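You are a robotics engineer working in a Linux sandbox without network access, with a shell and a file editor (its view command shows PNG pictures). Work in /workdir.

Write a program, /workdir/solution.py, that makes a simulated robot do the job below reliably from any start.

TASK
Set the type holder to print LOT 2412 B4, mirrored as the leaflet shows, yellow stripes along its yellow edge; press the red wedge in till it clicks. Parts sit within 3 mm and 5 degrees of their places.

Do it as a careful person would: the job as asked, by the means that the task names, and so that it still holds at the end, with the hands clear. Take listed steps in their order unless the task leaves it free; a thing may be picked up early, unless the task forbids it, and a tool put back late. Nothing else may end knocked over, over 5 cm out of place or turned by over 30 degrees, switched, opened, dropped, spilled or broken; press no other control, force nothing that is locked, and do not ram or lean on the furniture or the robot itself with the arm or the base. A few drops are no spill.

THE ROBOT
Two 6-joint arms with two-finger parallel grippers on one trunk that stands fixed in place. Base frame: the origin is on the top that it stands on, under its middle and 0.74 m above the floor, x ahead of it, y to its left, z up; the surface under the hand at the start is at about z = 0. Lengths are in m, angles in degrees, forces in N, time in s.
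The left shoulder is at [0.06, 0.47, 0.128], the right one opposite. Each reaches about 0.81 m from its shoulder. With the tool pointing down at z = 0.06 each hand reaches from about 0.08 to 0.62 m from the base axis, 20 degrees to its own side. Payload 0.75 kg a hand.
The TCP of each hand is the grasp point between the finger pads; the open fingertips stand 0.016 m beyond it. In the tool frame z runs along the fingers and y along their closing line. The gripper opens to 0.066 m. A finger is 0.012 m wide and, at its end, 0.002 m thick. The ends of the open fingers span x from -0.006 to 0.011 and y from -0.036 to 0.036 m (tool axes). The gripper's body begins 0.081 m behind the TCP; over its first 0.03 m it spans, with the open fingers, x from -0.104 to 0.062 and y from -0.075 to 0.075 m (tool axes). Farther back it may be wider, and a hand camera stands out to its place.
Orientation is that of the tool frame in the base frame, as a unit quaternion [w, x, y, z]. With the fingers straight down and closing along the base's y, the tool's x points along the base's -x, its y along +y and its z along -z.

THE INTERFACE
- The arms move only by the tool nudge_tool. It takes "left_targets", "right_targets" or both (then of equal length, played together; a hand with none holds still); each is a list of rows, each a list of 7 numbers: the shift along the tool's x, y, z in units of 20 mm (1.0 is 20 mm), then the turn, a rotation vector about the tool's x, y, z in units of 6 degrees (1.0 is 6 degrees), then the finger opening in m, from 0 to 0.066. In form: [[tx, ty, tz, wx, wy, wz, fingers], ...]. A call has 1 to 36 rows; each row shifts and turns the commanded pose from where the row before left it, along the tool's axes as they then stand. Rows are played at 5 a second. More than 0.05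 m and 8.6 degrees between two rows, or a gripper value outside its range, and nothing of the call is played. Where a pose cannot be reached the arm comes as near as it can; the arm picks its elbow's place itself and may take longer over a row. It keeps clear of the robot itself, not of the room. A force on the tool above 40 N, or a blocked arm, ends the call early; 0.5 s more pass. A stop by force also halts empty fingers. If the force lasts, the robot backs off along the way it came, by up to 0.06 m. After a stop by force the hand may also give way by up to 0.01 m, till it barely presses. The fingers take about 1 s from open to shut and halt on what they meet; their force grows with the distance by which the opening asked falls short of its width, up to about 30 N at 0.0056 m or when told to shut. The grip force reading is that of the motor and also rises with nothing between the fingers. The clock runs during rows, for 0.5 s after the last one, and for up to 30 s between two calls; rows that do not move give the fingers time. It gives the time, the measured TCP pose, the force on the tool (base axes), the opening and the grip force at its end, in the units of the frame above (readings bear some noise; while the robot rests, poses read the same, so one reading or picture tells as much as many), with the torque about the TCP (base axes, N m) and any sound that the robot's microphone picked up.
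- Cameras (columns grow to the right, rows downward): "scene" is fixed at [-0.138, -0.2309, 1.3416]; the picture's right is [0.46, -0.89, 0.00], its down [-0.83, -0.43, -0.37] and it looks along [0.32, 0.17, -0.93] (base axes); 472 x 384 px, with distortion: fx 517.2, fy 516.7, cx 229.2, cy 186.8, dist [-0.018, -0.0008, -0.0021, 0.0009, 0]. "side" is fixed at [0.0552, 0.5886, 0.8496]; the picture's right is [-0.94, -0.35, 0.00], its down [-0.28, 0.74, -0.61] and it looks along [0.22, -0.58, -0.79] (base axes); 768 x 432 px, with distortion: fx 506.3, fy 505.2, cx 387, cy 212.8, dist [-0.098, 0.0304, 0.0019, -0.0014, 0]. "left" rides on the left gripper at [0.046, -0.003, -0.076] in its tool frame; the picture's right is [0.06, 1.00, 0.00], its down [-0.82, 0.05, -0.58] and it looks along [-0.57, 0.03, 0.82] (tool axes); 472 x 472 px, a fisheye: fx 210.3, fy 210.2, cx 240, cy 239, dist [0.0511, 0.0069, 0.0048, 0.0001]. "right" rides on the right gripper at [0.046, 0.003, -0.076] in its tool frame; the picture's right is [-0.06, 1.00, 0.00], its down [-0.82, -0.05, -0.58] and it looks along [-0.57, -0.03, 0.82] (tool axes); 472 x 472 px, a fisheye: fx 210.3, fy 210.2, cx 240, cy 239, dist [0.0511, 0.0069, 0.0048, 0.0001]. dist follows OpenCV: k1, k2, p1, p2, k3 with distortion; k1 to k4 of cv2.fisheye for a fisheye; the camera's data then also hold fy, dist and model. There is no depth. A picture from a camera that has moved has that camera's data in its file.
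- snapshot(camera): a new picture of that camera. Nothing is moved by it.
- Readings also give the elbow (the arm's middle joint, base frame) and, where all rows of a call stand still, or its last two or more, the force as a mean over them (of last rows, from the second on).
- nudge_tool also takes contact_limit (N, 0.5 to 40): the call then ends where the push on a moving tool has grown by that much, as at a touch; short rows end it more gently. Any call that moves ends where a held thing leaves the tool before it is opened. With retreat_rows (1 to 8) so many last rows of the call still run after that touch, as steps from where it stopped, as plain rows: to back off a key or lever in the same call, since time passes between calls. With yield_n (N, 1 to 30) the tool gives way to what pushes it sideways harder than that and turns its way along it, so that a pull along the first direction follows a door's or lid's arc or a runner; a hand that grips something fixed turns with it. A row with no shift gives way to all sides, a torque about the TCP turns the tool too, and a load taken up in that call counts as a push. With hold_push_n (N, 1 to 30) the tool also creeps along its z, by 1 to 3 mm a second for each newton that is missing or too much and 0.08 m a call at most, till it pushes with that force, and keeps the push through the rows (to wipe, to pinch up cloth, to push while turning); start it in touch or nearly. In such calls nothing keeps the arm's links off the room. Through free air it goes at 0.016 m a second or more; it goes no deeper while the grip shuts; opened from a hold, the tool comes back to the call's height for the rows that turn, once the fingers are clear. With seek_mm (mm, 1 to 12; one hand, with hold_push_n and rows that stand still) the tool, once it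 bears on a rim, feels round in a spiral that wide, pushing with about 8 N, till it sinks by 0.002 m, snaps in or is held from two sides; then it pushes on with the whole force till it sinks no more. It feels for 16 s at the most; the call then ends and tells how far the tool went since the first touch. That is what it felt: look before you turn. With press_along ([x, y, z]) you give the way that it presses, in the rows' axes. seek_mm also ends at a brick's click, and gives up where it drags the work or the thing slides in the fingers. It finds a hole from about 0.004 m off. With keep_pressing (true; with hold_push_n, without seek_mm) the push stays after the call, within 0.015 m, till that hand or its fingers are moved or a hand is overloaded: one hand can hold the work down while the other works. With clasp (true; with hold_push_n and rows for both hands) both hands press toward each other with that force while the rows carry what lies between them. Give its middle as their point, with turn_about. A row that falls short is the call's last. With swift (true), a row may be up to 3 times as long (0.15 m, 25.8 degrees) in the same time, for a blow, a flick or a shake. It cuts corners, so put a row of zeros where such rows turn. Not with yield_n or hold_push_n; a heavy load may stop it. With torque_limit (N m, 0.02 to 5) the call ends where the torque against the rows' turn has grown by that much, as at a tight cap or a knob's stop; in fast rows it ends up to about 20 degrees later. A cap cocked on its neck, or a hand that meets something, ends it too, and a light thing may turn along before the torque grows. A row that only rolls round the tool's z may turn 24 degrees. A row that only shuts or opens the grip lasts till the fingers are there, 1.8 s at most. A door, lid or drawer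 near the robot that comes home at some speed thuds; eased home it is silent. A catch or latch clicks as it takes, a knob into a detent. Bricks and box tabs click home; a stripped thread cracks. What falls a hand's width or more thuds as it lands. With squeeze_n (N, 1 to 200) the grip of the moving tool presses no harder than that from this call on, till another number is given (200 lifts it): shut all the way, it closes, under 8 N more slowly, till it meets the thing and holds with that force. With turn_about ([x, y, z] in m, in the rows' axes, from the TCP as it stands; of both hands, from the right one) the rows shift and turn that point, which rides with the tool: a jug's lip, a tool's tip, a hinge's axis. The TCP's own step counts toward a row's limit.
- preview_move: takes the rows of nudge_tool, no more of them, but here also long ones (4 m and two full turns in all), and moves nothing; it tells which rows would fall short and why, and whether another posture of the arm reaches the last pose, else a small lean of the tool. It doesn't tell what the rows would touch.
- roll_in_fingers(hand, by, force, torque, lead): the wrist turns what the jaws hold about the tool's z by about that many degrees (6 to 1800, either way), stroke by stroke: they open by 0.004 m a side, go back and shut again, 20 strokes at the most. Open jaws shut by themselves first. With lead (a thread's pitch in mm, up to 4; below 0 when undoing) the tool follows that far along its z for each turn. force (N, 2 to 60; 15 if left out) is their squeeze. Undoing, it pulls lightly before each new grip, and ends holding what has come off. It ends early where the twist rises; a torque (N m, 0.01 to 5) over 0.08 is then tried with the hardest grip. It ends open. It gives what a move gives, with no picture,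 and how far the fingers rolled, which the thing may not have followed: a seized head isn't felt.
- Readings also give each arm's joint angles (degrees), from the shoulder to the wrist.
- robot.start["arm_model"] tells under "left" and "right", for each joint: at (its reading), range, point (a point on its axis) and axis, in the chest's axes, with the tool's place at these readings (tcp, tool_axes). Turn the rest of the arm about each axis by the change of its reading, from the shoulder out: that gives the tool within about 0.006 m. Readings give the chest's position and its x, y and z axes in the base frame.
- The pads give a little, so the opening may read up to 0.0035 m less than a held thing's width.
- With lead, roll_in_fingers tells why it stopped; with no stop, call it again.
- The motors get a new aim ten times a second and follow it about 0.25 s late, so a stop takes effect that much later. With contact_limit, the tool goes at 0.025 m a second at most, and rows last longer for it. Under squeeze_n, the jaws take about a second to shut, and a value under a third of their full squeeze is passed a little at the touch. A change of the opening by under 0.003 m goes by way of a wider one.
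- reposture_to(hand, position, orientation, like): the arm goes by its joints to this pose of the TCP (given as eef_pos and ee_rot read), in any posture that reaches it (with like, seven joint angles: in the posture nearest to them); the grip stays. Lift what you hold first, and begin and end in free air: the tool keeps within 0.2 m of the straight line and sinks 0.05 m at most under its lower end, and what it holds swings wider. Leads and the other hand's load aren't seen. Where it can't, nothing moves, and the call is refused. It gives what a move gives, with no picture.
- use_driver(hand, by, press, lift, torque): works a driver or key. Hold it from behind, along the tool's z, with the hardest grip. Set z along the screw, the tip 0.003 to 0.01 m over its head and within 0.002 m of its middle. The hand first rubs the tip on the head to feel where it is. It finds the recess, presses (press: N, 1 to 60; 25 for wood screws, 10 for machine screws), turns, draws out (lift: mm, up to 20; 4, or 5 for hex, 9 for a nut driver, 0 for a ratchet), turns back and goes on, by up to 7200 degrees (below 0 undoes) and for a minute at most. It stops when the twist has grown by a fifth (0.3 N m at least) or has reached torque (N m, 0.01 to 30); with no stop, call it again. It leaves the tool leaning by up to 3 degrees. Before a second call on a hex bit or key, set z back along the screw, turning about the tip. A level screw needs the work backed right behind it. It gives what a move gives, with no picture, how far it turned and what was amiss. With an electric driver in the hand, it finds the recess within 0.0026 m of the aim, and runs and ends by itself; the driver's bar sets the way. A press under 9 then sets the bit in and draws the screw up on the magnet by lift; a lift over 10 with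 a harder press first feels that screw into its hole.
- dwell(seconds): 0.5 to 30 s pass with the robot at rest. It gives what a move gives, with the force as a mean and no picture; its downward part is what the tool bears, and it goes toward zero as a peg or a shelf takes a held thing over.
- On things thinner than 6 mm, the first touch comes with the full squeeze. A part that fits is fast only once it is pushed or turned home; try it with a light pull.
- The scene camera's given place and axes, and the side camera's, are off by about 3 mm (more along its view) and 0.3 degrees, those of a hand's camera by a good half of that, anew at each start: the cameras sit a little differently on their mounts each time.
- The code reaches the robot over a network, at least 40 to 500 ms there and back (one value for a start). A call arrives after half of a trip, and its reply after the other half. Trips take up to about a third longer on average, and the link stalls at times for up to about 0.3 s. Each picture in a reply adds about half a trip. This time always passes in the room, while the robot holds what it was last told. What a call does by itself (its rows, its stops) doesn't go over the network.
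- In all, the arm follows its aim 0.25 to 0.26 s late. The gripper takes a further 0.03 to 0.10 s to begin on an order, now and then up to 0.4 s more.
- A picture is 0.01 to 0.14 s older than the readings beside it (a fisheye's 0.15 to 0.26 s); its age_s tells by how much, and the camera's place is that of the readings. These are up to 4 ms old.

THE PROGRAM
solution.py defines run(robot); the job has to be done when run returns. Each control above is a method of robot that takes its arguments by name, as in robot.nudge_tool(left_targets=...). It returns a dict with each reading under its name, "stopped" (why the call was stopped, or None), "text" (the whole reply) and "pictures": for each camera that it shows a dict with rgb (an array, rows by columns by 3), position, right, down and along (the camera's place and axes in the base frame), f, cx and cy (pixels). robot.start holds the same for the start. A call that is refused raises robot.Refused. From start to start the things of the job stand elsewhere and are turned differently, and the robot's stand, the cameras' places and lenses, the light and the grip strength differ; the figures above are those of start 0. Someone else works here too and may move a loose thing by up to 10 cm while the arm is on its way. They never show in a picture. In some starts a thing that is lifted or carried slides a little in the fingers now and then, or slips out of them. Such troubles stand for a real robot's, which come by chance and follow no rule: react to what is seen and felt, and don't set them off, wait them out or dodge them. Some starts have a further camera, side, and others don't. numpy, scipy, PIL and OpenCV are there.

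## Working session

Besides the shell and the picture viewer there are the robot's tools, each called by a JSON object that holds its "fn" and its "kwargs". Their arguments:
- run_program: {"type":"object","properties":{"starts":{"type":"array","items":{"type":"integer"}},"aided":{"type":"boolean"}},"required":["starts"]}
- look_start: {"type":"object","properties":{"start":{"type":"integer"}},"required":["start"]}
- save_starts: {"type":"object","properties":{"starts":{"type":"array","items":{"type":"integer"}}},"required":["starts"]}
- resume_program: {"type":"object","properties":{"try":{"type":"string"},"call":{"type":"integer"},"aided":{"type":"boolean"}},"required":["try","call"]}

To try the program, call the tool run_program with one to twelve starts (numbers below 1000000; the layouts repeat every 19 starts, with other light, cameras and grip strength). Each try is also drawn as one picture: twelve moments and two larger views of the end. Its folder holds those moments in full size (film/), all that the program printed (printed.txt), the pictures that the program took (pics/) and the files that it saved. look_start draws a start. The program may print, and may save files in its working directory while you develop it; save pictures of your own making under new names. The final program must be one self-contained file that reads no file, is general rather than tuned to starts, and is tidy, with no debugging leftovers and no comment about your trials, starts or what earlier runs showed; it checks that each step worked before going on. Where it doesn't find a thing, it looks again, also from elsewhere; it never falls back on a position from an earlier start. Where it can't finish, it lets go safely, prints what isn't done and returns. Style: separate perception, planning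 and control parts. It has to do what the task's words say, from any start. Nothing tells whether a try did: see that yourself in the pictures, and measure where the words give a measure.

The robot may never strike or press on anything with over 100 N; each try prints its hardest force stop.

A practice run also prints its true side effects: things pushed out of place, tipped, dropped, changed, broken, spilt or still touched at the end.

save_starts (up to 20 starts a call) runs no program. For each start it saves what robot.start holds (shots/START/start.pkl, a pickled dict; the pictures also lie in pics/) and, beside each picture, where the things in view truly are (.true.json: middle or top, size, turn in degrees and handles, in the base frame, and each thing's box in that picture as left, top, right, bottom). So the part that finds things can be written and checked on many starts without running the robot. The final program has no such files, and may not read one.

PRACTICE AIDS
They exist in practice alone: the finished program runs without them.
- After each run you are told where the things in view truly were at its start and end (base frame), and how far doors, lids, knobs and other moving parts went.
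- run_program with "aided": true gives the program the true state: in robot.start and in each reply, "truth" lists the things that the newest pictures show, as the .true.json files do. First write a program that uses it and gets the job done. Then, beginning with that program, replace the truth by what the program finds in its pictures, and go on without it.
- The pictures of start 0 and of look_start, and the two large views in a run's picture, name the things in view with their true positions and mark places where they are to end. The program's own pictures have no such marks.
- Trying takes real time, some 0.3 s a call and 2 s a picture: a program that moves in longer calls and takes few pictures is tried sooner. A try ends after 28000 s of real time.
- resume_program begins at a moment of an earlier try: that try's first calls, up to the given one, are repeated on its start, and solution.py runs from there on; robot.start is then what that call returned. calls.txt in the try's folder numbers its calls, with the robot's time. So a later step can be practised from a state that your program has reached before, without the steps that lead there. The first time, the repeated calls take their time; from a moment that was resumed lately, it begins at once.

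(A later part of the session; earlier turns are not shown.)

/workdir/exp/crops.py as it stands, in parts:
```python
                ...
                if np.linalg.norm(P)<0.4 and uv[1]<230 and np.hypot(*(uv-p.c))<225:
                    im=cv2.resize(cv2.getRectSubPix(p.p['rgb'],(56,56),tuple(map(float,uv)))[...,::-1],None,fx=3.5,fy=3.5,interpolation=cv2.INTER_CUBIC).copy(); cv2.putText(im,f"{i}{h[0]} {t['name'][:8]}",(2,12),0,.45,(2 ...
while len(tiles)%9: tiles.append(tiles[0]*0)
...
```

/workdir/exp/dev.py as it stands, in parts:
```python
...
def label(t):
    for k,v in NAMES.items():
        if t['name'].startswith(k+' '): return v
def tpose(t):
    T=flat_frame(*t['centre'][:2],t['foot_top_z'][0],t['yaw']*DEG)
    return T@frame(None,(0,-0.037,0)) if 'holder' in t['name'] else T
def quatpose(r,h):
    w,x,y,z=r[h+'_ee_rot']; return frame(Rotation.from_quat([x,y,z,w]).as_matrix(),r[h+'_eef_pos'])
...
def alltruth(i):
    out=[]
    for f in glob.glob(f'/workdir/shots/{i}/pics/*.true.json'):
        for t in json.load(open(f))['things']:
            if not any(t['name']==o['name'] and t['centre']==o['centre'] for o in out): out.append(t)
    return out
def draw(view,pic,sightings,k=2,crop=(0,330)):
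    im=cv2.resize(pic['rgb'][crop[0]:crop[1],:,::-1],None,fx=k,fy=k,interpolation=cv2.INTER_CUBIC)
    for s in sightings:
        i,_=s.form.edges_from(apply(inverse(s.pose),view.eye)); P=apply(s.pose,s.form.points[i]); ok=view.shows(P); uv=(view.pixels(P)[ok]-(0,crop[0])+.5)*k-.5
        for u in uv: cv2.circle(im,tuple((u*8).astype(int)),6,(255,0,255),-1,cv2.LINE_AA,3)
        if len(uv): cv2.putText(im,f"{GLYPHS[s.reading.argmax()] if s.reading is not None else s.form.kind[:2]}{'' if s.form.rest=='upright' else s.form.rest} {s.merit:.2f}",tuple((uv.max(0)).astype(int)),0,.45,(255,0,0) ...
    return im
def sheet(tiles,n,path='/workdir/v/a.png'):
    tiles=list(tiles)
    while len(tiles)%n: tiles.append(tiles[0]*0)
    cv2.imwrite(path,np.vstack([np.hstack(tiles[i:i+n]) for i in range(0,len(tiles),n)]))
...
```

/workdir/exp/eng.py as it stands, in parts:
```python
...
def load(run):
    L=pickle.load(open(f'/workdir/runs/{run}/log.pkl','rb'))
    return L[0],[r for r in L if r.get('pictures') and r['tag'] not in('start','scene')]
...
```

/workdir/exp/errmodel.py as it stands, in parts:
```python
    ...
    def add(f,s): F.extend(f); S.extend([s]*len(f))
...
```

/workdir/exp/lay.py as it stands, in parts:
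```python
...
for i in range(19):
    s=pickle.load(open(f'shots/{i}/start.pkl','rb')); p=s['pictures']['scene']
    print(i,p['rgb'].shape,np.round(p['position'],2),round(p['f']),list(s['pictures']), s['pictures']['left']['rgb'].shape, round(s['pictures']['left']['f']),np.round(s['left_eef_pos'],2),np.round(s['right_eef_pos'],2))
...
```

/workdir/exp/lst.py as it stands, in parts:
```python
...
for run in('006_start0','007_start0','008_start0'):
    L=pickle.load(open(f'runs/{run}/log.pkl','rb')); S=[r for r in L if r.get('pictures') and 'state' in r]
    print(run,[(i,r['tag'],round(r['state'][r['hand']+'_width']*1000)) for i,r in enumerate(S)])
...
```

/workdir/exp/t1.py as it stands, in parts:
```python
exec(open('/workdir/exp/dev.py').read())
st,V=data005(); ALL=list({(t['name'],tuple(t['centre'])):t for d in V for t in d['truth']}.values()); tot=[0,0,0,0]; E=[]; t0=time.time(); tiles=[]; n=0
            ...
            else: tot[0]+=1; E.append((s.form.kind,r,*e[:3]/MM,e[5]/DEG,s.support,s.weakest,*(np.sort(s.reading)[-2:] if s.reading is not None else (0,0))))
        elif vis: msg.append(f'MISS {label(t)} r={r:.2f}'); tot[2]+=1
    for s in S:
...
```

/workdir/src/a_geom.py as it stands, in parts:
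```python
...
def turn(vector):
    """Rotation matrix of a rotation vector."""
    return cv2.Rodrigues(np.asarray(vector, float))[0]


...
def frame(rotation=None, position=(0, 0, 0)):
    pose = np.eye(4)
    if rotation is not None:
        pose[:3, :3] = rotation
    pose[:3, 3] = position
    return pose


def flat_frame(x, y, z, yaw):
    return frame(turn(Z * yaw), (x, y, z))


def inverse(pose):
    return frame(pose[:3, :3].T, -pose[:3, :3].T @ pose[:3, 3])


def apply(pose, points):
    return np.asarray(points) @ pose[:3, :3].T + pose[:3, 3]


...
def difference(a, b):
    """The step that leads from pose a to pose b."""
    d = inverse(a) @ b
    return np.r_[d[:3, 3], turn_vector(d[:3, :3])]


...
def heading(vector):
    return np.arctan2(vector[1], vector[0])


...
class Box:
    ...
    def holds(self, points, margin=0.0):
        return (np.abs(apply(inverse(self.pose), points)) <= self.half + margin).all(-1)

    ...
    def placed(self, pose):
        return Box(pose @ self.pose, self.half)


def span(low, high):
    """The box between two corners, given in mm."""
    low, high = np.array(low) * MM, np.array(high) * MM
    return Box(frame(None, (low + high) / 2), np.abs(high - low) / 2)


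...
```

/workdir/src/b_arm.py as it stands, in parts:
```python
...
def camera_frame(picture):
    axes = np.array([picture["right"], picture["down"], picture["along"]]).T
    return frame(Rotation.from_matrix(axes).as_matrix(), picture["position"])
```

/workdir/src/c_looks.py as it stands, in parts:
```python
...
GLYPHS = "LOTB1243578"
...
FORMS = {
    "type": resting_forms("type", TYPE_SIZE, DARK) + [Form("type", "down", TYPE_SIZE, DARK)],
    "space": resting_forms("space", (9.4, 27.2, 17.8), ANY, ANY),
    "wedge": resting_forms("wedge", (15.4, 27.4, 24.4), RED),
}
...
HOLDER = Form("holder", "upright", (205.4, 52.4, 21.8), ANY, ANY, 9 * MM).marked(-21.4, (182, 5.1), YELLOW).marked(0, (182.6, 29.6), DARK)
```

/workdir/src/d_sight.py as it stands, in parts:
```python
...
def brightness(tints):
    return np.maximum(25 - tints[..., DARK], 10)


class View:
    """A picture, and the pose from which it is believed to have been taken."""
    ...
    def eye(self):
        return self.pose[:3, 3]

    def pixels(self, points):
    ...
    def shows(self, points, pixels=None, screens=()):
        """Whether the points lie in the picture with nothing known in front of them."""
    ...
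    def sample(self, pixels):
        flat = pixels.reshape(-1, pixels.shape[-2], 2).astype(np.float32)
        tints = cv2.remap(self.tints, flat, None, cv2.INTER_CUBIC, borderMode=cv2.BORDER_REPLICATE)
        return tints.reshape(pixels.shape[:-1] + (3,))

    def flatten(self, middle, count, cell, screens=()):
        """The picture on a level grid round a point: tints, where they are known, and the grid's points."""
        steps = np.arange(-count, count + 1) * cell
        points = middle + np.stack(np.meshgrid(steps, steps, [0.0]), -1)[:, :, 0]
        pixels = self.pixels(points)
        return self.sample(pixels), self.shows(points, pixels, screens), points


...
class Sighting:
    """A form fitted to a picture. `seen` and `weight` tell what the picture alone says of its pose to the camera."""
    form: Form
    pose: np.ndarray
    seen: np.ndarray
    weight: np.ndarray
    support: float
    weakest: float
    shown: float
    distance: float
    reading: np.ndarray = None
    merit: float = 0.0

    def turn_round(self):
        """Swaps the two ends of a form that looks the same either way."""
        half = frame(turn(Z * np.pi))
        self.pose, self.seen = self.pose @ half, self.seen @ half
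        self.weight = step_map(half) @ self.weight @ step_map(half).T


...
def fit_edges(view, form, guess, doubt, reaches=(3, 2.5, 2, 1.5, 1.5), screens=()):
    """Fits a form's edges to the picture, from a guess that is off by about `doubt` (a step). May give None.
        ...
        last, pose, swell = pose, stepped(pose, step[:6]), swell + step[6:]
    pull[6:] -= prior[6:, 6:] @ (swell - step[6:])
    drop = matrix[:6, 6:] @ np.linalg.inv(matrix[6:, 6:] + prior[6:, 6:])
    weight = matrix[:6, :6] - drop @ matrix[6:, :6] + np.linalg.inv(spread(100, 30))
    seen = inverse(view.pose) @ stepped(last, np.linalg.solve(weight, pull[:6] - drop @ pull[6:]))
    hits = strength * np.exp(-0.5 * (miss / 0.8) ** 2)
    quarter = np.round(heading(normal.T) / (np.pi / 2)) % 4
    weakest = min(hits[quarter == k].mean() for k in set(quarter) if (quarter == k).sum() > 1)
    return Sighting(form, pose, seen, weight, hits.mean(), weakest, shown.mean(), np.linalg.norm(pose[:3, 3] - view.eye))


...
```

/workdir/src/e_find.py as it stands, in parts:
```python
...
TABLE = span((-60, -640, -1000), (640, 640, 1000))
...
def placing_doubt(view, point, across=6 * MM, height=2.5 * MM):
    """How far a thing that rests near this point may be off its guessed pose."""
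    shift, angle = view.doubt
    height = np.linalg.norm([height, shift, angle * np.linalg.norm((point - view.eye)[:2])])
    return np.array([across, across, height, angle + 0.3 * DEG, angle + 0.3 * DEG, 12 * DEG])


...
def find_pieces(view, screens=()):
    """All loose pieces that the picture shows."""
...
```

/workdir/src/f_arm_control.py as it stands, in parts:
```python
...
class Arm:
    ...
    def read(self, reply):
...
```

```bash
cd /workdir; cat > exp/t5.py <<'E'
exec(open('/workdir/exp/dev.py').read())
tiles=[]; INV=np.linalg.inv(TINTS)
for i in range(19):
    s=pickle.load(open(f'shots/{i}/start.pkl','rb')); ALL=alltruth(i); H=[tpose(t) for t in ALL if 'holder' in t['name']][0]
    for h in('left','right'):
        p=s['pictures'][h]; C=camera_frame(p); v=View(p,C,(8*MM,3*DEG),inverse(quatpose(s,h))@C,.066)
        x,y=np.meshgrid(np.arange(-140,140,1.),np.arange(110,-60,-1.)); P=apply(H,np.dstack([x,y,x*0+22])*MM); im=np.clip(v.sample(v.pixels(P))@INV.T,0,255).astype(np.uint8)[...,::-1].copy(); im[~v.shows(P)]//=2; cv2.putText(im,f'{i}{h[0]}',(2,12),0,.45,(255,0,0)); tiles.append(im)
sheet(tiles,7)
E
python3 exp/t5.py
```

```text
(no output)
```

View /workdir/v/a.png

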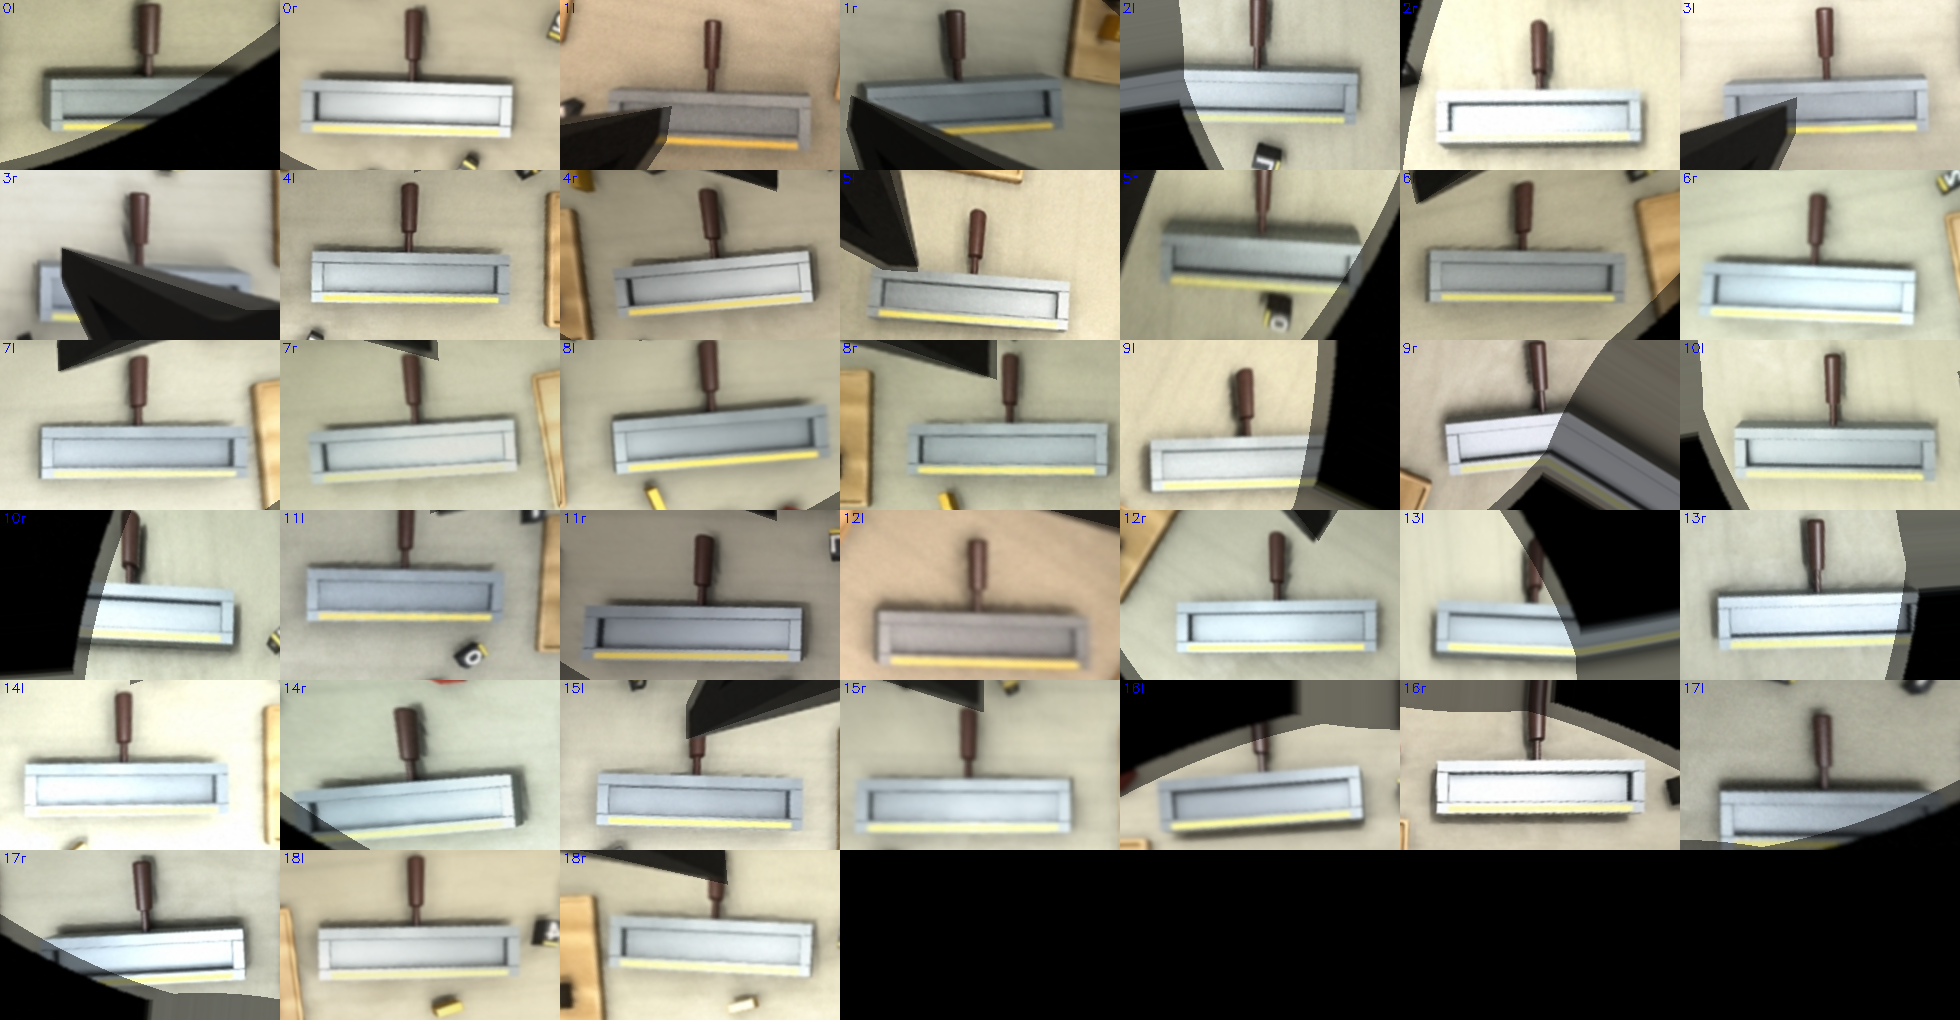

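```bash
cd /workdir; cat > exp/t6.py <<'E'
exec(open('/workdir/exp/dev.py').read())
names={}
for i in range(19):
    for t in alltruth(i):
        if not label(t) and 'holder' not in t['name'] and 'case' not in t['name']: print(i,t)
tiles=[]; INV=np.linalg.inv(TINTS)
for i in(9,17):
    s=pickle.load(open(f'shots/{i}/start.pkl','rb')); t=[t for t in alltruth(i) if 'leaf' in t['name'] or 'guide' in t['name']][0]; T=flat_frame(*t['centre'][:2],0,t['yaw']*DEG)
    for h in('scene','side'):
        p=s['pictures'][h]; v=View(p,camera_frame(p)); a=22*DEG
        x,u=np.meshgrid(np.arange(-240,240,1.),np.arange(320,-30,-1.)); P=apply(T,np.dstack([x,-96.5+u*np.sin(a),u*np.cos(a)])*MM); im=np.clip(v.sample(v.pixels(P))@INV.T,0,255).astype(np.uint8)[...,::-1].copy(); im[~v.shows(P)]//=2
        cv2.rectangle(im,(30,320-286),(450,320),(0,0,255)); tiles.append(im)
sheet(tiles,4)
E
python3 exp/t6.py
```

```text
9 {'name': 'leaflet', 'centre': [0.553, -0.145, 0.133], 'size': [0.42, 0.193, 0.265], 'yaw': -86.0, 'tilt': 0, 'foot_top_z': [0.0, 0.265], 'box': [447, 116, 591, 308]}
17 {'name': 'leaflet', 'centre': [0.5, 0.026, 0.133], 'size': [0.42, 0.193, 0.265], 'yaw': -88.0, 'tilt': 0, 'foot_top_z': [0.0, 0.265], 'box': [172, 109, 366, 271]}
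```

View /workdir/v/a.png

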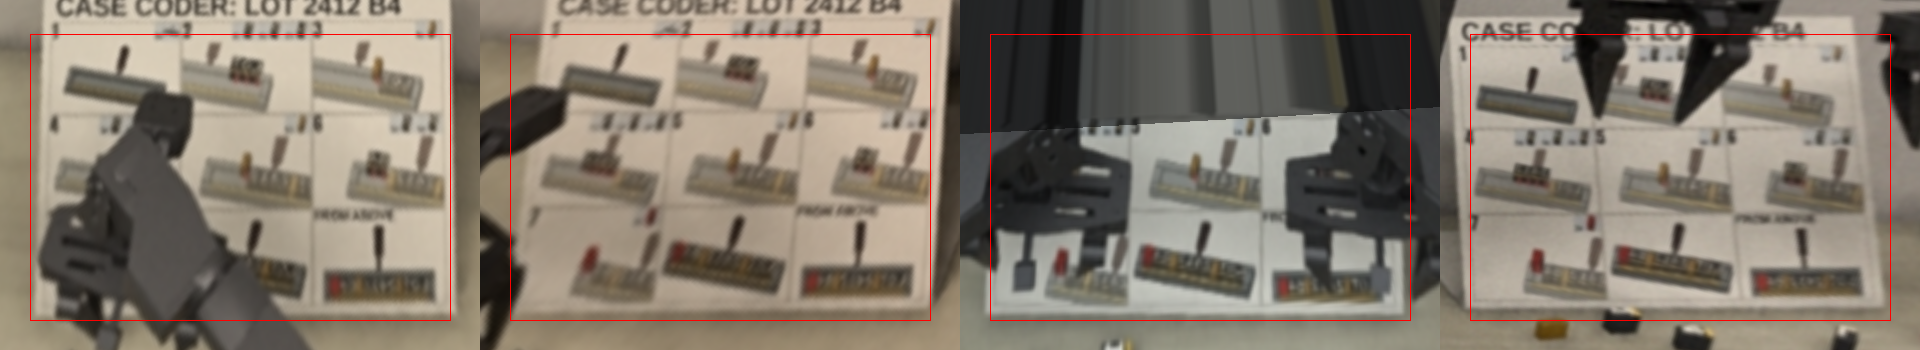

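```bash
cd /workdir; sed -i 's/a=22\*DEG/a=35*DEG/; s/np.arange(320,-30,-1.)/np.arange(350,-30,-1.)/; s/(30,320-286),(450,320)/(30,350-320),(450,350)/' exp/t6.py; python3 exp/t6.py >/dev/null
```

```text
(no output)
```

View /workdir/v/a.png

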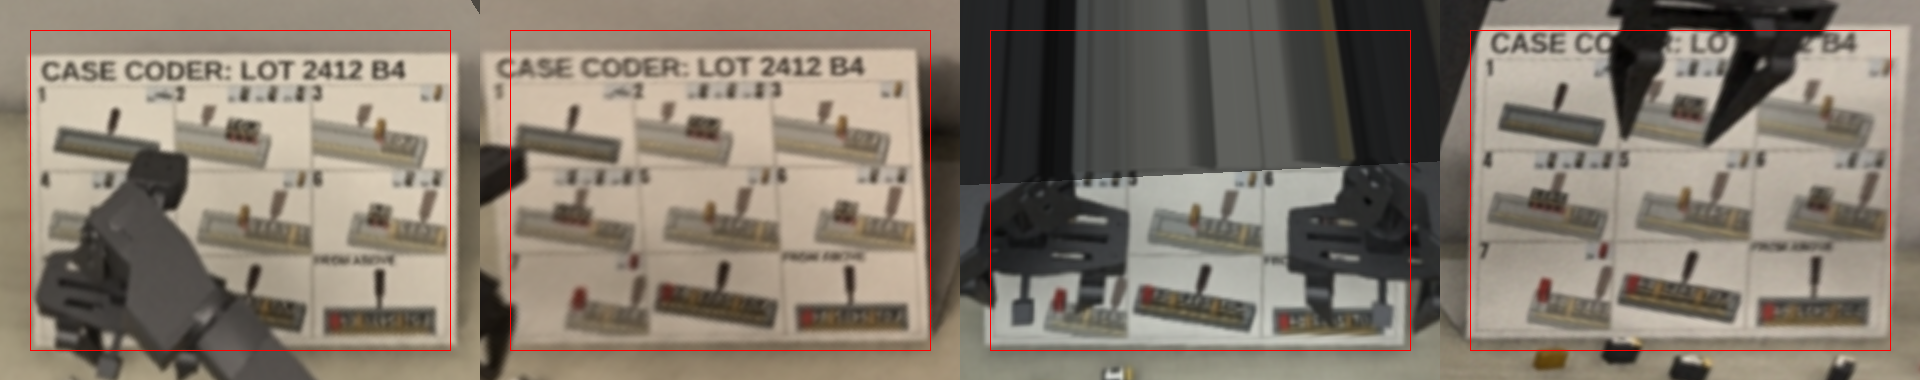

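```bash
cd /workdir; cat > exp/t7.py <<'E'
exec(open('/workdir/exp/dev.py').read())
from scipy.optimize import minimize
def rect(v,T,a,cell=3,m=0):
    x,u=np.meshgrid(np.arange(-210-m+cell/2,210+m,cell),np.arange(300+m-cell/2,-m,-cell)); P=apply(T,np.dstack([x,u*np.sin(a),u*np.cos(a)])*MM); return brightness(v.sample(v.pixels(P))),v.shows(P)
def hp(L,ok): b=cv2.GaussianBlur(L,(0,0),8); return np.tanh((cv2.GaussianBlur(L,(0,0),1)-b)/(.2*b))*ok
for i in(9,17):
    s=pickle.load(open(f'shots/{i}/start.pkl','rb')); t=[t for t in alltruth(i) if 'leaf' in t['name']][0]; T=flat_frame(*t['centre'][:2],0,t['yaw']*DEG)
    V=[View(s['pictures'][h],camera_frame(s['pictures'][h])) for h in('scene','side')]
    R=[(float((hp(*rect(V[0],T@frame(None,(0,y*MM,0)),a*DEG))*hp(*rect(V[1],T@frame(None,(0,y*MM,0)),a*DEG))).mean()),a,y) for a in range(24,38) for y in range(-110,-70,2)]
    print(sorted(R)[-4:])
    if i==9: _,a,y=max(R); A=[rect(v,T@frame(None,(0,y*MM,0)),a*DEG,1,20)[0] for v in V]
cv2.imwrite('v/a.png',np.hstack(A)-25)
E
python3 exp/t7.py
```

```text
[(0.2043685019016266, 28, -102), (0.20439086854457855, 28, -98), (0.20457394421100616, 29, -104), (0.2062949240207672, 28, -100)]
[(0.1528284251689911, 30, -108), (0.1531650424003601, 29, -106), (0.15319079160690308, 31, -108), (0.15356793999671936, 30, -106)][ WARN:0@4.882] global loadsave.cpp:1063 imwrite_ Unsupported depth image for selected encoder is fallbacked to CV_8U.
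```

View /workdir/v/a.png

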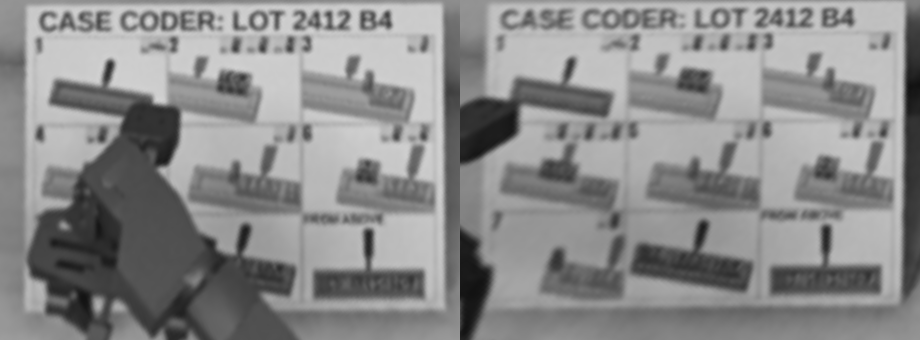

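```bash
cd /workdir; cat >> src/e_find.py <<'E'


def holder_boxes(pose):
    return [span((-103, -26.5, 0), (103, 26.5, 22)).placed(pose), span((-10, 26, 0), (10, 102, 22)).placed(pose)]


def coarse_holder(view, screens):
    """The pose at which a bluish block with a yellow stripe and a dark handle best matches the picture."""
    cell = 4 * MM
    tints, known, points = view.flatten(np.r_[view.eye[:2], 0.022], 150, cell / 2, screens)
    known &= TABLE.holds(points)
    if known.sum() < 1000:
        return None
    light = brightness(tints)
    yellow = tints[..., YELLOW] / light
    cues = [np.clip((np.median(yellow[known]) - yellow) / 0.12, -0.5, 1), np.clip(np.log(np.median(light[known]) / light), 0, 0.6),
            np.clip(cv2.morphologyEx(yellow, cv2.MORPH_TOPHAT, np.ones((5, 5))) / 0.2, 0, 1)]
    cues = [cv2.blur(np.float32(cue * known), (2, 2))[::2, ::2] for cue in cues]
    grid = np.stack(np.meshgrid(*[np.arange(-31, 32) * cell] * 2, [0.0]), -1)[:, :, 0]
    parts = [span((-x, near, -1), (x, far, 1)) for x, near, far in (
        (100, -19, 26), (116, -40, 40), (8, 45, 100), (26, 45, 100), (88, -25, -17.5), (88, -34, -8))]
    best = -np.inf, None
    for yaw in np.arange(72) * 5 * DEG:
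        masks = [np.float32(part.holds(grid @ turn(Z * yaw))) for part in parts]
        score = sum(cv2.filter2D(cue, -1, inner / inner.sum() - (outer - inner) / (outer - inner).sum(), borderType=cv2.BORDER_CONSTANT)
                    for cue, inner, outer in zip(cues, masks[::2], masks[1::2]))
        if score.max() > best[0]:
            row, column = np.unravel_index(score.argmax(), score.shape)
            best = score.max(), flat_frame(*points[2 * row, 2 * column, :2], 0, yaw)
    return best[1] if best[0] > 0.55 else None


def fit_holder(view, guess, off, screens):
    """The holder as fitted from a guess that is `off` (m) at the most, or None."""
    doubt = placing_doubt(view, guess[:3, 3], off, 0.3 * MM)
    doubt[5] = off / 0.1
    first = np.clip((off + view.doubt[0]) * view.focal[0] / np.linalg.norm(view.eye - guess[:3, 3] - 2 * HOLDER.middle), 3, 12)
    sighting = fit_edges(view, HOLDER, guess, doubt, np.round(2 * np.geomspace(first, 1.5, 7)) / 2, screens)
    return sighting if sighting and sighting.support > 0.45 and sighting.marked > 0.45 else None


def find_holder(view, expected, screens):
    """The holder where it is expected, or else wherever the picture shows it; or None."""
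    sighting = None if expected is None else fit_holder(view, expected, 2.5 * MM, screens)
    if sighting is None:
        guess = coarse_holder(view, screens)
        sighting = None if guess is None else fit_holder(view, guess, 7 * MM, screens)
        return sighting if sighting and sighting.shown > 0.6 else None
    return sighting


def leaflet_boxes(pose):
    """The leaning board, and the stand behind it."""
    return [span((-210, 0, -4), (210, 303, 0)).placed(pose @ LEAFLET_FACE), span((-200, 90, 0), (200, 195, 150)).placed(pose)]


def find_leaflet(views, around, back, steps):
    """Score and pose (middle of its foot) of the leaflet, searched for up to `back` before and behind a pose."""
    def ink(light, known):
        mean = cv2.GaussianBlur(light * known, (0, 0), 3) / (cv2.GaussianBlur(known, (0, 0), 3) + 1e-3)
        return np.tanh((mean - light) / (0.25 * mean + 1e-3)) * known

    cell = 7.5 * MM
    pattern = cv2.resize(1 - 0.18 * LEAFLET_PRINT, None, fx=2, fy=2)
    pattern = ink(pattern, np.ones_like(pattern))
    aside = int(2.5 * back / cell)
    grid = np.stack(np.meshgrid(np.arange(-27.5 - aside, 28 + aside), np.arange(39.5, 0, -1), [0.0]), -1)[:, :, 0] * cell
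    best = 0, None
    for y, yaw in itertools.product(np.linspace(-back, back, steps[0]), np.linspace(-2, 2, steps[1]) * back):
        pose = around @ flat_frame(0, y, 0, yaw)
        points = apply(pose @ LEAFLET_FACE, grid)
        strip = 0
        for view in views:
            pixels = view.pixels(points)
            strip = strip + ink(brightness(view.sample(pixels)), np.float32(view.shows(points, pixels)))
        score = cv2.matchTemplate(strip, pattern, cv2.TM_CCORR_NORMED)[0]
        if score.max() > best[0]:
            best = score.max(), pose @ frame(None, X * (score.argmax() - aside) * cell)
    return best
E
python3 - <<'E'
s=open('/workdir/src/d_sight.py').read()
s=s.replace("    weakest: float\n","    weakest: float\n    marked: float\n").replace("hits.mean(), weakest, shown.mean(),","hits.mean(), weakest, marked, shown.mean(),").replace("    return Sighting(form","    marked = hits[tint == YELLOW].sum() / max((tint == YELLOW).sum(), 6)\n    return Sighting(form")
open('/workdir/src/d_sight.py','w').write(s)
E
cat > exp/t8.py <<'E'
exec(open('/workdir/exp/dev.py').read())
LEAFLET_FACE=frame(turn(X*60*DEG))
def rect(v,T,cell,m=0):
    x,u=np.meshgrid(np.arange(-210-m+cell/2,210+m,cell),np.arange(300+m-cell/2,-m,-cell)); P=apply(T@LEAFLET_FACE,np.dstack([x,u,0*u])*MM); return brightness(v.sample(v.pixels(P))),v.shows(P)
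def toprint(L): 
    L=L/np.percentile(L,85); return np.clip(np.round((1-cv2.resize(L,(28,20),interpolation=cv2.INTER_AREA))/.18),0,3).astype(np.float32)
a=cv2.imread('v/a.png',0).astype(np.float32)+25; LEAFLET_PRINT=toprint(a[8:308,484:904]); AR=flat_frame(.45,0,0,-90*DEG)
for it in range(2):
    A=[]; tiles=[]
    for i in range(19):
        s=pickle.load(open(f'shots/{i}/start.pkl','rb')); V=[View(s['pictures'][h],camera_frame(s['pictures'][h])) for h in('scene','side')]
        t0=time.time(); sc,T=find_leaflet(V[:1],AR,.12,(37,9)); t1=time.time()-t0; sc2,T2=find_leaflet(V,T,.02,(13,5)) 
        if it: print(i,round(sc,2),round(sc2,2),T[:2,3]*1000,round(heading(T[:,0])/DEG),T2[:2,3]*1000,round(heading(T2[:,0])/DEG),round(t1,1))
        for v in V:
            L,ok=rect(v,T2,3,30); L=L/np.percentile(L[10:-10,10:-10],85); A.append(np.where(ok,L,np.nan))
        tiles.append(np.clip(rect(V[0],T,2,20)[0]-25,0,255).astype(np.uint8))
    Mn=np.nanpercentile(A,65,axis=0).astype(np.float32); LEAFLET_PRINT=toprint(Mn[10:-10,10:-10])
tiles.append(cv2.resize(np.clip(Mn*220,0,255).astype(np.uint8),tiles[0].shape[::-1]))
sheet(tiles,7,'/workdir/v/b.png'); print('\n'.join(''.join('.-+#'[int(c)] for c in r) for r in LEAFLET_PRINT))
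E
python3 exp/t8.py
```

```text
0 0.51 0.55 [435.42 -66.41] -80 [441.98 -65.22] -81 0.7
1 0.62 0.64 [478.02  22.46] -93 [474.39   7.66] -91 0.7
2 0.45 0.52 [ 494.34 -149.73] -93 [ 491.01 -149.53] -96 0.6
3 0.69 0.78 [530.  75.] -90 [530.15  67.5 ] -89 0.6
4 0.62 0.58 [479.44 157.22] -93 [486.1  156.82] -95 0.7
5 0.58 0.62 [495.28 -44.27] -100 [495.28 -44.27] -101 0.6
6 0.45 0.56 [ 441.4  -126.58] -97 [ 451.33 -127.78] -98 0.6
7 0.61 0.7 [510.   97.5] -90 [500.   97.5] -91 0.9
8 0.62 0.59 [494.5  -74.87] -87 [501.15 -74.47] -87 1.3
9 0.54 0.7 [ 459.44 -157.22] -87 [ 462.32 -149.53] -87 0.9
10 0.53 0.56 [513.07 -59.89] -93 [509.74 -59.69] -96 0.7
11 0.62 0.69 [452.83 134.03] -97 [452.83 134.03] -96 0.9
12 0.58 0.68 [519.81  52.41] -93 [519.81  52.41] -95 0.8
13 0.45 0.58 [ 470. -150.] -90 [ 473.33 -150.  ] -89 0.7
14 0.6 0.57 [ 495.46 -103.3 ] -80 [ 500.23 -110.06] -79 0.6
15 0.7 0.61 [ 490. -105.] -90 [490.15 -97.5 ] -91 0.7
16 0.47 0.6 [470.   22.5] -90 [470.   22.5] -90 0.5
17 0.43 0.58 [410.  30.] -90 [413.48  22.5 ] -89 0.7
18 0.66 0.65 [438.84 -74.87] -93 [442.16 -75.06] -95 0.7
..---..------..--.-------...
....-...---.......-.........
........--....--.--.......-.
...........-................
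.....-....--.++....-----....
.-++++--.----++-..-----++-..
..-+++++-.------...----++-..
.....---.-....-...-....---..
....------.......--.....---.
.....-..........-.........-.
.---++.....------....-++.--.
.-+++++--..--++++--..-++++--
.---+++++..-++++++-..-+++++-
-...------..----------------
-......-+-....+...---.--....
-.......------+.......--....
-...---.+-#####++--...--....
-...+++++-+#######-+#+##+#+-
-.--+++++-----++++-+######+-
------+++-------------------
```

View /workdir/v/b.png

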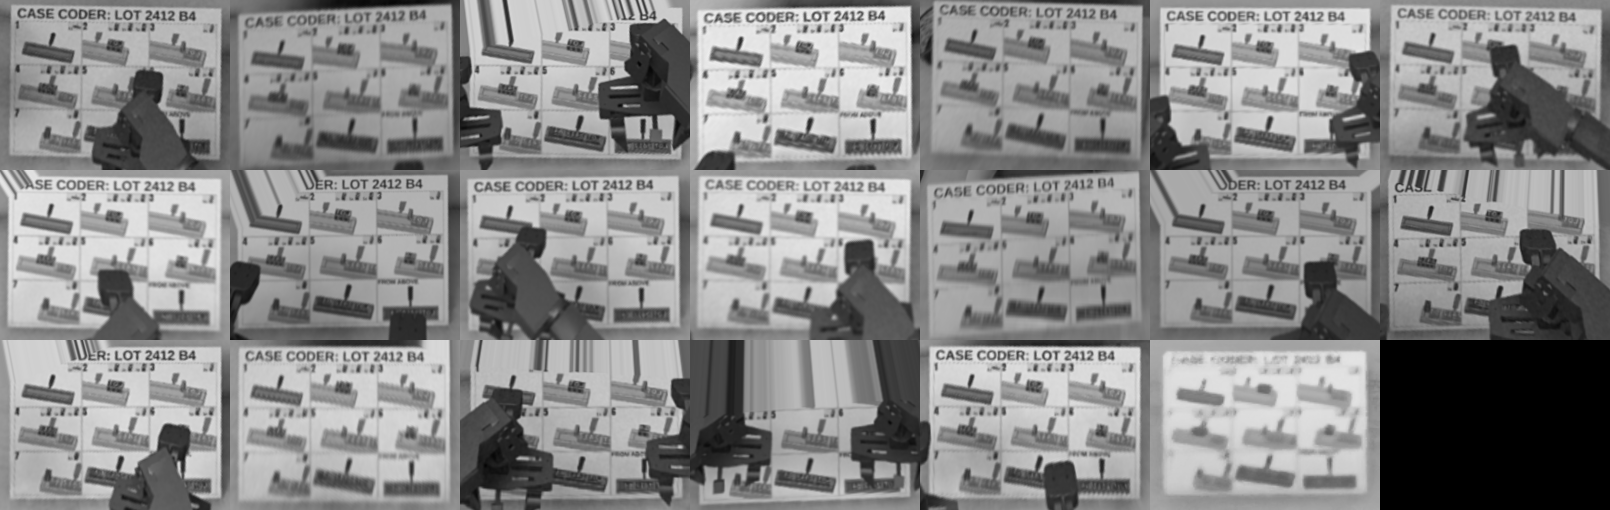

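```bash
cd /workdir; sed -i 's|L=L/np.percentile(L\[10:-10,10:-10\],85); A.append|L=L/cv2.GaussianBlur(cv2.dilate(L,np.ones((15,15))),(0,0),6); A.append|; s/np.nanpercentile(A,65/np.nanpercentile(A,50/' exp/t8.py; cat >> exp/t8.py <<'E'
s=open('src/c_looks.py').read()
if 'LEAFLET' not in s:
    s+='''
LEAFLET_FACE = frame(turn(X * 60 * DEG))
LEAFLET_PRINT = np.float32([[".-+#".index(c) for c in line] for line in """
%s
""".split()])
''' % '\n'.join(''.join('.-+#'[int(c)] for c in r) for r in LEAFLET_PRINT)
    open('src/c_looks.py','w').write(s)
E
python3 - <<'E'
import cv2,pickle,numpy as np
exec(open('/workdir/exp/t7.py').read())
E
python3 exp/t8.py | tail -39
cat > exp/t9.py <<'E'
exec(open('/workdir/exp/dev.py').read())
tiles=[]; tot=[0,0,0,0]; LF={}; E=[]
for i in range(19):
    s=pickle.load(open(f'shots/{i}/start.pkl','rb')); ALL=alltruth(i); H=[tpose(t) for t in ALL if 'holder' in t['name']][0]
    sv=View(s['pictures']['scene'],camera_frame(s['pictures']['scene'])); LF[i]=find_leaflet([sv],flat_frame(.47,0,0,-90*DEG),.12,(37,9))[1]
    for h in('left','right'):
        p=s['pictures'][h]; C=camera_frame(p); v=View(p,C,(8*MM,3*DEG),inverse(quatpose(s,h))@C,.066); v.screens=leaflet_boxes(LF[i]@frame(None,(0,-.02,0)))
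        t0=time.time(); g=coarse_holder(v,[]); hs=find_holder(v,None,[]); msg=[]
        vis=v.shows(apply(H,HOLDER.points)).mean()
        print(i,h[0],f'vis {vis:.2f}',None if g is None else difference(H,g)[[0,1,5]]/[MM,MM,DEG],hs and (difference(H,hs.pose)/([MM]*3+[DEG]*3),round(hs.support,2),round(hs.marked,2)),round(time.time()-t0,2),end=' ')
        if hs is None: print(); continue
        v.pose=H@inverse(hs.pose)@v.pose; v.doubt=(3*MM,1*DEG); sc=holder_boxes(H); S=find_pieces(v,sc); used=set(); hs.pose=H
        for t in ALL:
            if not label(t): continue
            T=tpose(t); m=[s for s in S if np.linalg.norm((s.pose-T)[:2,3])<0.016]; c=T[:3,3]+Z*.01; r=np.linalg.norm(c-v.eye)
            vis=v.shows(apply(T,np.array(list(itertools.product((-.008,.008),(-.014,.014),(0,.022))))),None,sc).all() and r<SIGHT-.01 and (v.eye-c)[2]>.6*r
            if m:
                q=m[0]; used.add(id(q)); g=GLYPHS[q.reading.argmax()] if q.reading is not None else q.form.kind
                if g!=label(t) or q.form.rest!='upright': msg.append(f'WRONG {label(t)}{"(lying)" if t["tilt"] else ""}->{g} {q.form.rest} r={r:.2f} m={q.merit:.2f}'); tot[1]+=1
                else: tot[0]+=1; E.append((q.form.kind,q.support,q.weakest))
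            elif vis: msg.append(f'MISS {label(t)} r={r:.2f}'); tot[2]+=1
        for q in S:
            if id(q) not in used: msg.append(f'FALSE {q.form.kind} {q.form.rest} {q.pose[:3,3]} m={q.merit:.2f}'); tot[3]+=1
        print(msg)
        if msg: tiles.append(draw(v,p,S+[hs],1.3,(0,300))); cv2.putText(tiles[-1],f'{i}{h[0]}',(2,22),0,.7,(255,255,255))
print(tot); sheet(tiles[:12],3); pickle.dump(LF,open('exp/leaflets.pkl','wb'))
for k in FORMS: print(k,np.percentile([e[1:] for e in E if e[0]==k],[0,10,50],axis=0).T)
E
python3 exp/t9.py
```

```text
[(0.2043685019016266, 28, -102), (0.20439086854457855, 28, -98), (0.20457394421100616, 29, -104), (0.2062949240207672, 28, -100)]
[(0.1528284251689911, 30, -108), (0.1531650424003601, 29, -106), (0.15319079160690308, 31, -108), (0.15356793999671936, 30, -106)]
0 0.52 0.55 [435.42 -66.41] -80 [441.98 -65.22] -81 0.6
1 0.63 0.64 [476.67  15.  ] -90 [473.18   7.5 ] -91 0.6
2 0.44 0.54 [ 494.34 -149.73] -93 [ 491.01 -149.53] -96 0.6
3 0.7 0.79 [530.  75.] -90 [530.15  67.5 ] -89 0.6
4 0.63 0.61 [482.19 156.37] -97 [485.5  155.97] -95 0.6
5 0.6 0.64 [495.28 -44.27] -100 [495.28 -44.27] -101 0.5
6 0.48 0.55 [ 441.4  -126.58] -97 [ 448.02 -127.38] -98 0.6
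7 0.62 0.73 [510.   97.5] -90 [500.   97.5] -91 0.5
8 0.63 0.61 [494.5  -74.87] -87 [501.15 -74.47] -87 0.6
9 0.56 0.72 [ 459.44 -157.22] -87 [ 462.32 -149.53] -87 0.6
10 0.56 0.57 [513.07 -59.89] -93 [509.74 -59.69] -96 0.6
11 0.63 0.72 [452.83 134.03] -97 [452.83 134.03] -96 0.6
12 0.62 0.7 [519.81  52.41] -93 [519.81  52.41] -95 0.6
13 0.46 0.59 [ 470. -150.] -90 [ 473.33 -150.  ] -89 0.5
14 0.61 0.58 [ 495.46 -103.3 ] -80 [ 500.23 -110.06] -79 0.6
15 0.71 0.64 [ 490. -105.] -90 [490.15 -97.5 ] -91 0.7
16 0.48 0.6 [469.1   14.97] -87 [468.95  22.47] -89 0.6
17 0.4 0.59 [410.  30.] -90 [410.3   22.51] -88 0.7
18 0.68 0.66 [438.84 -74.87] -93 [442.16 -75.06] -95 0.7
.---------+--..--.-------...
.----..-----..---.----.-....
........--...------.......-.
.....-.....-.........--.....
..-..+...----++...------....
.-++++--.----++-..----+++-..
..+++++#--------..-----+++..
....------...--...-...-----.
-...------.......--.....---.
.....+..........-.........-.
.---+#-....------....-++.--.
.--+++++-..--++++--..++++++-
.----++++..-++++++-..++++++-
.....-----...---------------
-.......+-....+.....-.--....
........----..+.......--....
....--..--##+#++--....--....
....+++++-++#####+-++++++++.
....-++++-..---+++.+#++++++.
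----------------------------
0 l vis 0.48 [-3.9  7.5 -0. ] None 1.21 
0 r vis 1.00 [-9.9  4.  -0. ] (array([-10.86,   1.9 ,   6.56,  -2.11,   0.34,  -1.58]), np.float64(0.72), np.float64(0.73)) 1.19 ['FALSE type upright [ 0.22 -0.27 -0.  ] m=1.07', 'FALSE type upright [ 0.22 -0.35 -0.  ] m=0.99']
1 l vis 0.81 [  9.51 -10.99  -3.  ] (array([  7.81, -12.74,  -0.34,  -9.9 ,  -0.89,  -2.04]), np.float64(0.64), np.float64(0.83)) 1.21 ['MISS space r=0.32', 'FALSE type upright [0.3  0.29 0.  ] m=1.02', 'FALSE type upright [0.23 0.26 0.  ] m=1.02']
1 r vis 0.84 [-22.43   0.26   2.  ] (array([-14.03,  -1.91,  -5.72,  -3.01,   0.72,   2.6 ]), np.float64(0.71), np.float64(0.77)) 1.2 []
2 l vis 0.75 [-2.43 15.13 -4.  ] (array([-6.05, 14.39,  1.63, -0.37,  1.37, -1.67]), np.float64(0.73), np.float64(0.7)) 1.13 []
2 r vis 1.00 [ 1.9  -5.94  1.  ] (array([-2.31, -3.46, -3.82,  0.48,  1.18,  0.82]), np.float64(0.65), np.float64(0.58)) 1.21 []
3 l vis 0.79 [3.1 1.7 0. ] (array([ 5.45,  2.75,  0.47, -1.35, -0.87,  1.83]), np.float64(0.71), np.float64(0.78)) 1.27 ['FALSE type upright [0.35 0.25 0.  ] m=1.07', 'FALSE type down [0.28 0.21 0.  ] m=0.74']
3 r vis 0.60 [ -4.4 -14.7   0. ] None 1.28 
4 l vis 1.00 [-12.3   2.8  -0. ] (array([-8.31,  3.45, -2.01,  2.16,  3.25, -0.8 ]), np.float64(0.76), np.float64(0.81)) 1.24 ['FALSE type upright [ 0.34  0.24 -0.  ] m=1.19']
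4 r vis 1.00 [13.4 -3.3  5. ] (array([ 9.45, -2.82, -4.2 ,  3.41, -2.41,  4.74]), np.float64(0.75), np.float64(0.8)) 1.24 ['WRONG space->space side r=0.35 m=0.47', 'FALSE type upright [ 0.28 -0.26 -0.  ] m=1.17']
5 l vis 0.93 [-10.52 -18.43  -3.  ] (array([-12.34, -17.18, -10.04,  -2.98,   2.8 ,  -3.59]), np.float64(0.69), np.float64(0.78)) 1.76 ['FALSE type upright [0.34 0.25 0.  ] m=1.20', 'FALSE type upright [0.28 0.21 0.  ] m=1.12', 'FALSE space end [ 0.24  0.17 -0.  ] m=0.55']
5 r vis 0.84 [-4.8  16.02 -3.  ] (array([-0.81, 14.75, -1.78,  0.8 , -4.25,  0.48]), np.float64(0.61), np.float64(0.69)) 1.27 ['MISS 5 r=0.28', 'MISS 3 r=0.29']
6 l vis 1.00 [-18.57   5.41  -2.  ] (array([-8.4 ,  6.12, -6.44,  2.93,  1.98, -0.23]), np.float64(0.66), np.float64(0.78)) 1.11 []
6 r vis 1.00 [ -6.04 -11.5   -2.  ] (array([ -8.13, -12.48,  12.86,  -2.45,  -0.08,  -2.35]), np.float64(0.68), np.float64(0.67)) 1.29 ['FALSE type upright [ 0.23 -0.23 -0.  ] m=1.04', 'FALSE type upright [ 0.23 -0.31  0.  ] m=1.04']
7 l vis 1.00 [-1.37  0.08  3.  ] (array([ 2.74, -1.53,  1.38,  0.95,  0.4 ,  0.32]), np.float64(0.66), np.float64(0.66)) 1.25 ['WRONG 1->type end r=0.31 m=0.79']
7 r vis 1.00 [-7.18  1.98  3.  ] (array([-7.19, -0.68,  1.26,  1.15, -0.18,  3.52]), np.float64(0.57), np.float64(0.46)) 1.12 ['MISS 3 r=0.28']
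8 l vis 1.00 [12.5 13.1  5. ] (array([12.77, 11.95, 12.77,  1.53, -0.05,  4.48]), np.float64(0.68), np.float64(0.78)) 1.61 []
8 r vis 1.00 [28.3  3.1 -0. ] (array([26.02,  3.13, -2.16,  3.3 , -2.71, -0.46]), np.float64(0.74), np.float64(0.81)) 1.5 []
9 l vis 0.69 [-18.74 -12.72   2.  ] (array([ -6.13, -11.82,  -1.55,  -0.33,  -1.37,   1.38]), np.float64(0.68), np.float64(0.69)) 1.58 ['FALSE space end [0.27 0.12 0.  ] m=0.53']
9 r vis 0.49 [ 3.31 11.91  7.  ] None 1.2 
10 l vis 0.94 [ 9.47 -0.73 -3.  ] (array([13.47, -8.01, -7.13, -3.45, -1.02, -0.21]), np.float64(0.54), np.float64(0.67)) 1.46 ['FALSE type upright [0.28 0.22 0.  ] m=0.98', 'FALSE space end [0.37 0.18 0.  ] m=0.44']
10 r vis 0.69 [-9.09 10.09 -3.  ] (array([-10.65,   8.19,   2.82,   3.46,   2.15,  -1.7 ]), np.float64(0.72), np.float64(0.71)) 1.33 ['MISS 3 r=0.29', 'MISS 5 r=0.30', 'FALSE space end [ 0.33 -0.15 -0.  ] m=0.50']
11 l vis 1.00 [-15.7  26.7  -0. ] (array([-14.12,  28.  ,  -2.49,   6.61,   5.62,  -0.13]), np.float64(0.7), np.float64(0.81)) 1.2 []
11 r vis 1.00 [ -0.5 -11.6  -0. ] (array([  1.43, -12.57,  15.03,  -0.56,   0.35,  -0.69]), np.float64(0.73), np.float64(0.77)) 1.2 []
12 l vis 1.00 [ -9.11 -19.8   -3.  ] (array([ -8.06, -17.13,  16.78,  -4.84,   2.37,  -2.  ]), np.float64(0.56), np.float64(0.75)) 1.5 []
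12 r vis 1.00 [17.57 -3.51  2.  ] (array([14.52, -4.61, -4.32,  1.53, -2.69,  0.18]), np.float64(0.71), np.float64(0.78)) 1.3 []
13 l vis 0.60 [-16.48  -8.45  -3.  ] (array([-15.4 ,  -1.33, -14.44,   0.99,   1.79,  -1.52]), np.float64(0.57), np.float64(0.66)) 1.11 ['MISS O r=0.31', 'MISS T r=0.31', 'MISS space r=0.33', 'FALSE type upright [0.17 0.14 0.  ] m=1.10', 'FALSE type upright [0.18 0.09 0.  ] m=1.05', 'FALSE space upright [0.18 0.22 0.  ] m=0.81']
13 r vis 0.82 [-8.86 -2.47  2.  ] (array([-0.23,  0.14,  3.38, -3.47,  0.11,  1.43]), np.float64(0.79), np.float64(0.77)) 1.19 []
14 l vis 1.00 [-19.3   3.5  -0. ] (array([-15.39,   2.83,   4.83,   3.92,   3.95,   0.6 ]), np.float64(0.56), np.float64(0.51)) 1.88 ['WRONG O(lying)->type side r=0.32 m=0.87', 'FALSE type upright [ 0.34  0.24 -0.  ] m=1.13']
14 r vis 1.00 [  0.5 -16.4   5. ] (array([ -1.61, -17.29,  15.51,   0.96,   0.33,   4.56]), np.float64(0.7), np.float64(0.65)) 1.54 ['MISS 5 r=0.29', 'WRONG 3->type side r=0.29 m=0.60']
15 l vis 1.00 [ -4.2 -10.4  -0. ] (array([-0.69, -9.9 , -1.54,  2.33, -1.19, -1.6 ]), np.float64(0.66), np.float64(0.76)) 1.19 []
15 r vis 1.00 [-16.5 -14.8  -0. ] (array([-12.48, -16.33,  13.03,   1.06,   1.85,   0.1 ]), np.float64(0.68), np.float64(0.7)) 1.18 []
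16 l vis 0.94 [ 5.72 -8.33  3.  ] (array([-2.14, -6.93, -3.45,  1.87, -0.71,  3.9 ]), np.float64(0.56), np.float64(0.74)) 1.18 []
16 r vis 1.00 [-12.86   4.03  -2.  ] (array([-2.98,  7.09, -3.72,  6.69,  3.83,  0.87]), np.float64(0.7), np.float64(0.72)) 1.19 ['FALSE space upright [ 0.24 -0.25 -0.  ] m=0.77', 'FALSE space end [ 0.24 -0.16  0.  ] m=0.56']
17 l vis 0.90 [  7.99 -20.8    7.  ] None 1.19 
17 r vis 0.69 [9.2  4.27 2.  ] (array([ 0.34, -0.4 , -2.63, -1.58,  1.67,  2.55]), np.float64(0.68), np.float64(0.73)) 1.19 ['FALSE type upright [ 0.18 -0.27  0.  ] m=1.06']
18 l vis 1.00 [-5.83 10.69 -0.  ] (array([-0.95,  7.52, -1.77, -1.57,  2.94,  1.28]), np.float64(0.52), np.float64(0.54)) 1.27 ['MISS 8 r=0.32', 'FALSE space end [0.33 0.16 0.  ] m=0.46']
18 r vis 1.00 [10.28 15.92 -5.  ] (array([ 9.13, 15.7 , -0.38,  2.02, -1.77, -2.93]), np.float64(0.65), np.float64(0.63)) 1.29 []
[100, 4, 11, 25]
type [[0.48 0.61 0.7 ]
 [0.26 0.4  0.55]]
space [[0.59 0.65 0.73]
 [0.43 0.46 0.6 ]]
wedge [[0.79 0.8  0.81]
 [0.69 0.71 0.76]][ WARN:0@5.177] global loadsave.cpp:1063 imwrite_ Unsupported depth image for selected encoder is fallbacked to CV_8U.
```

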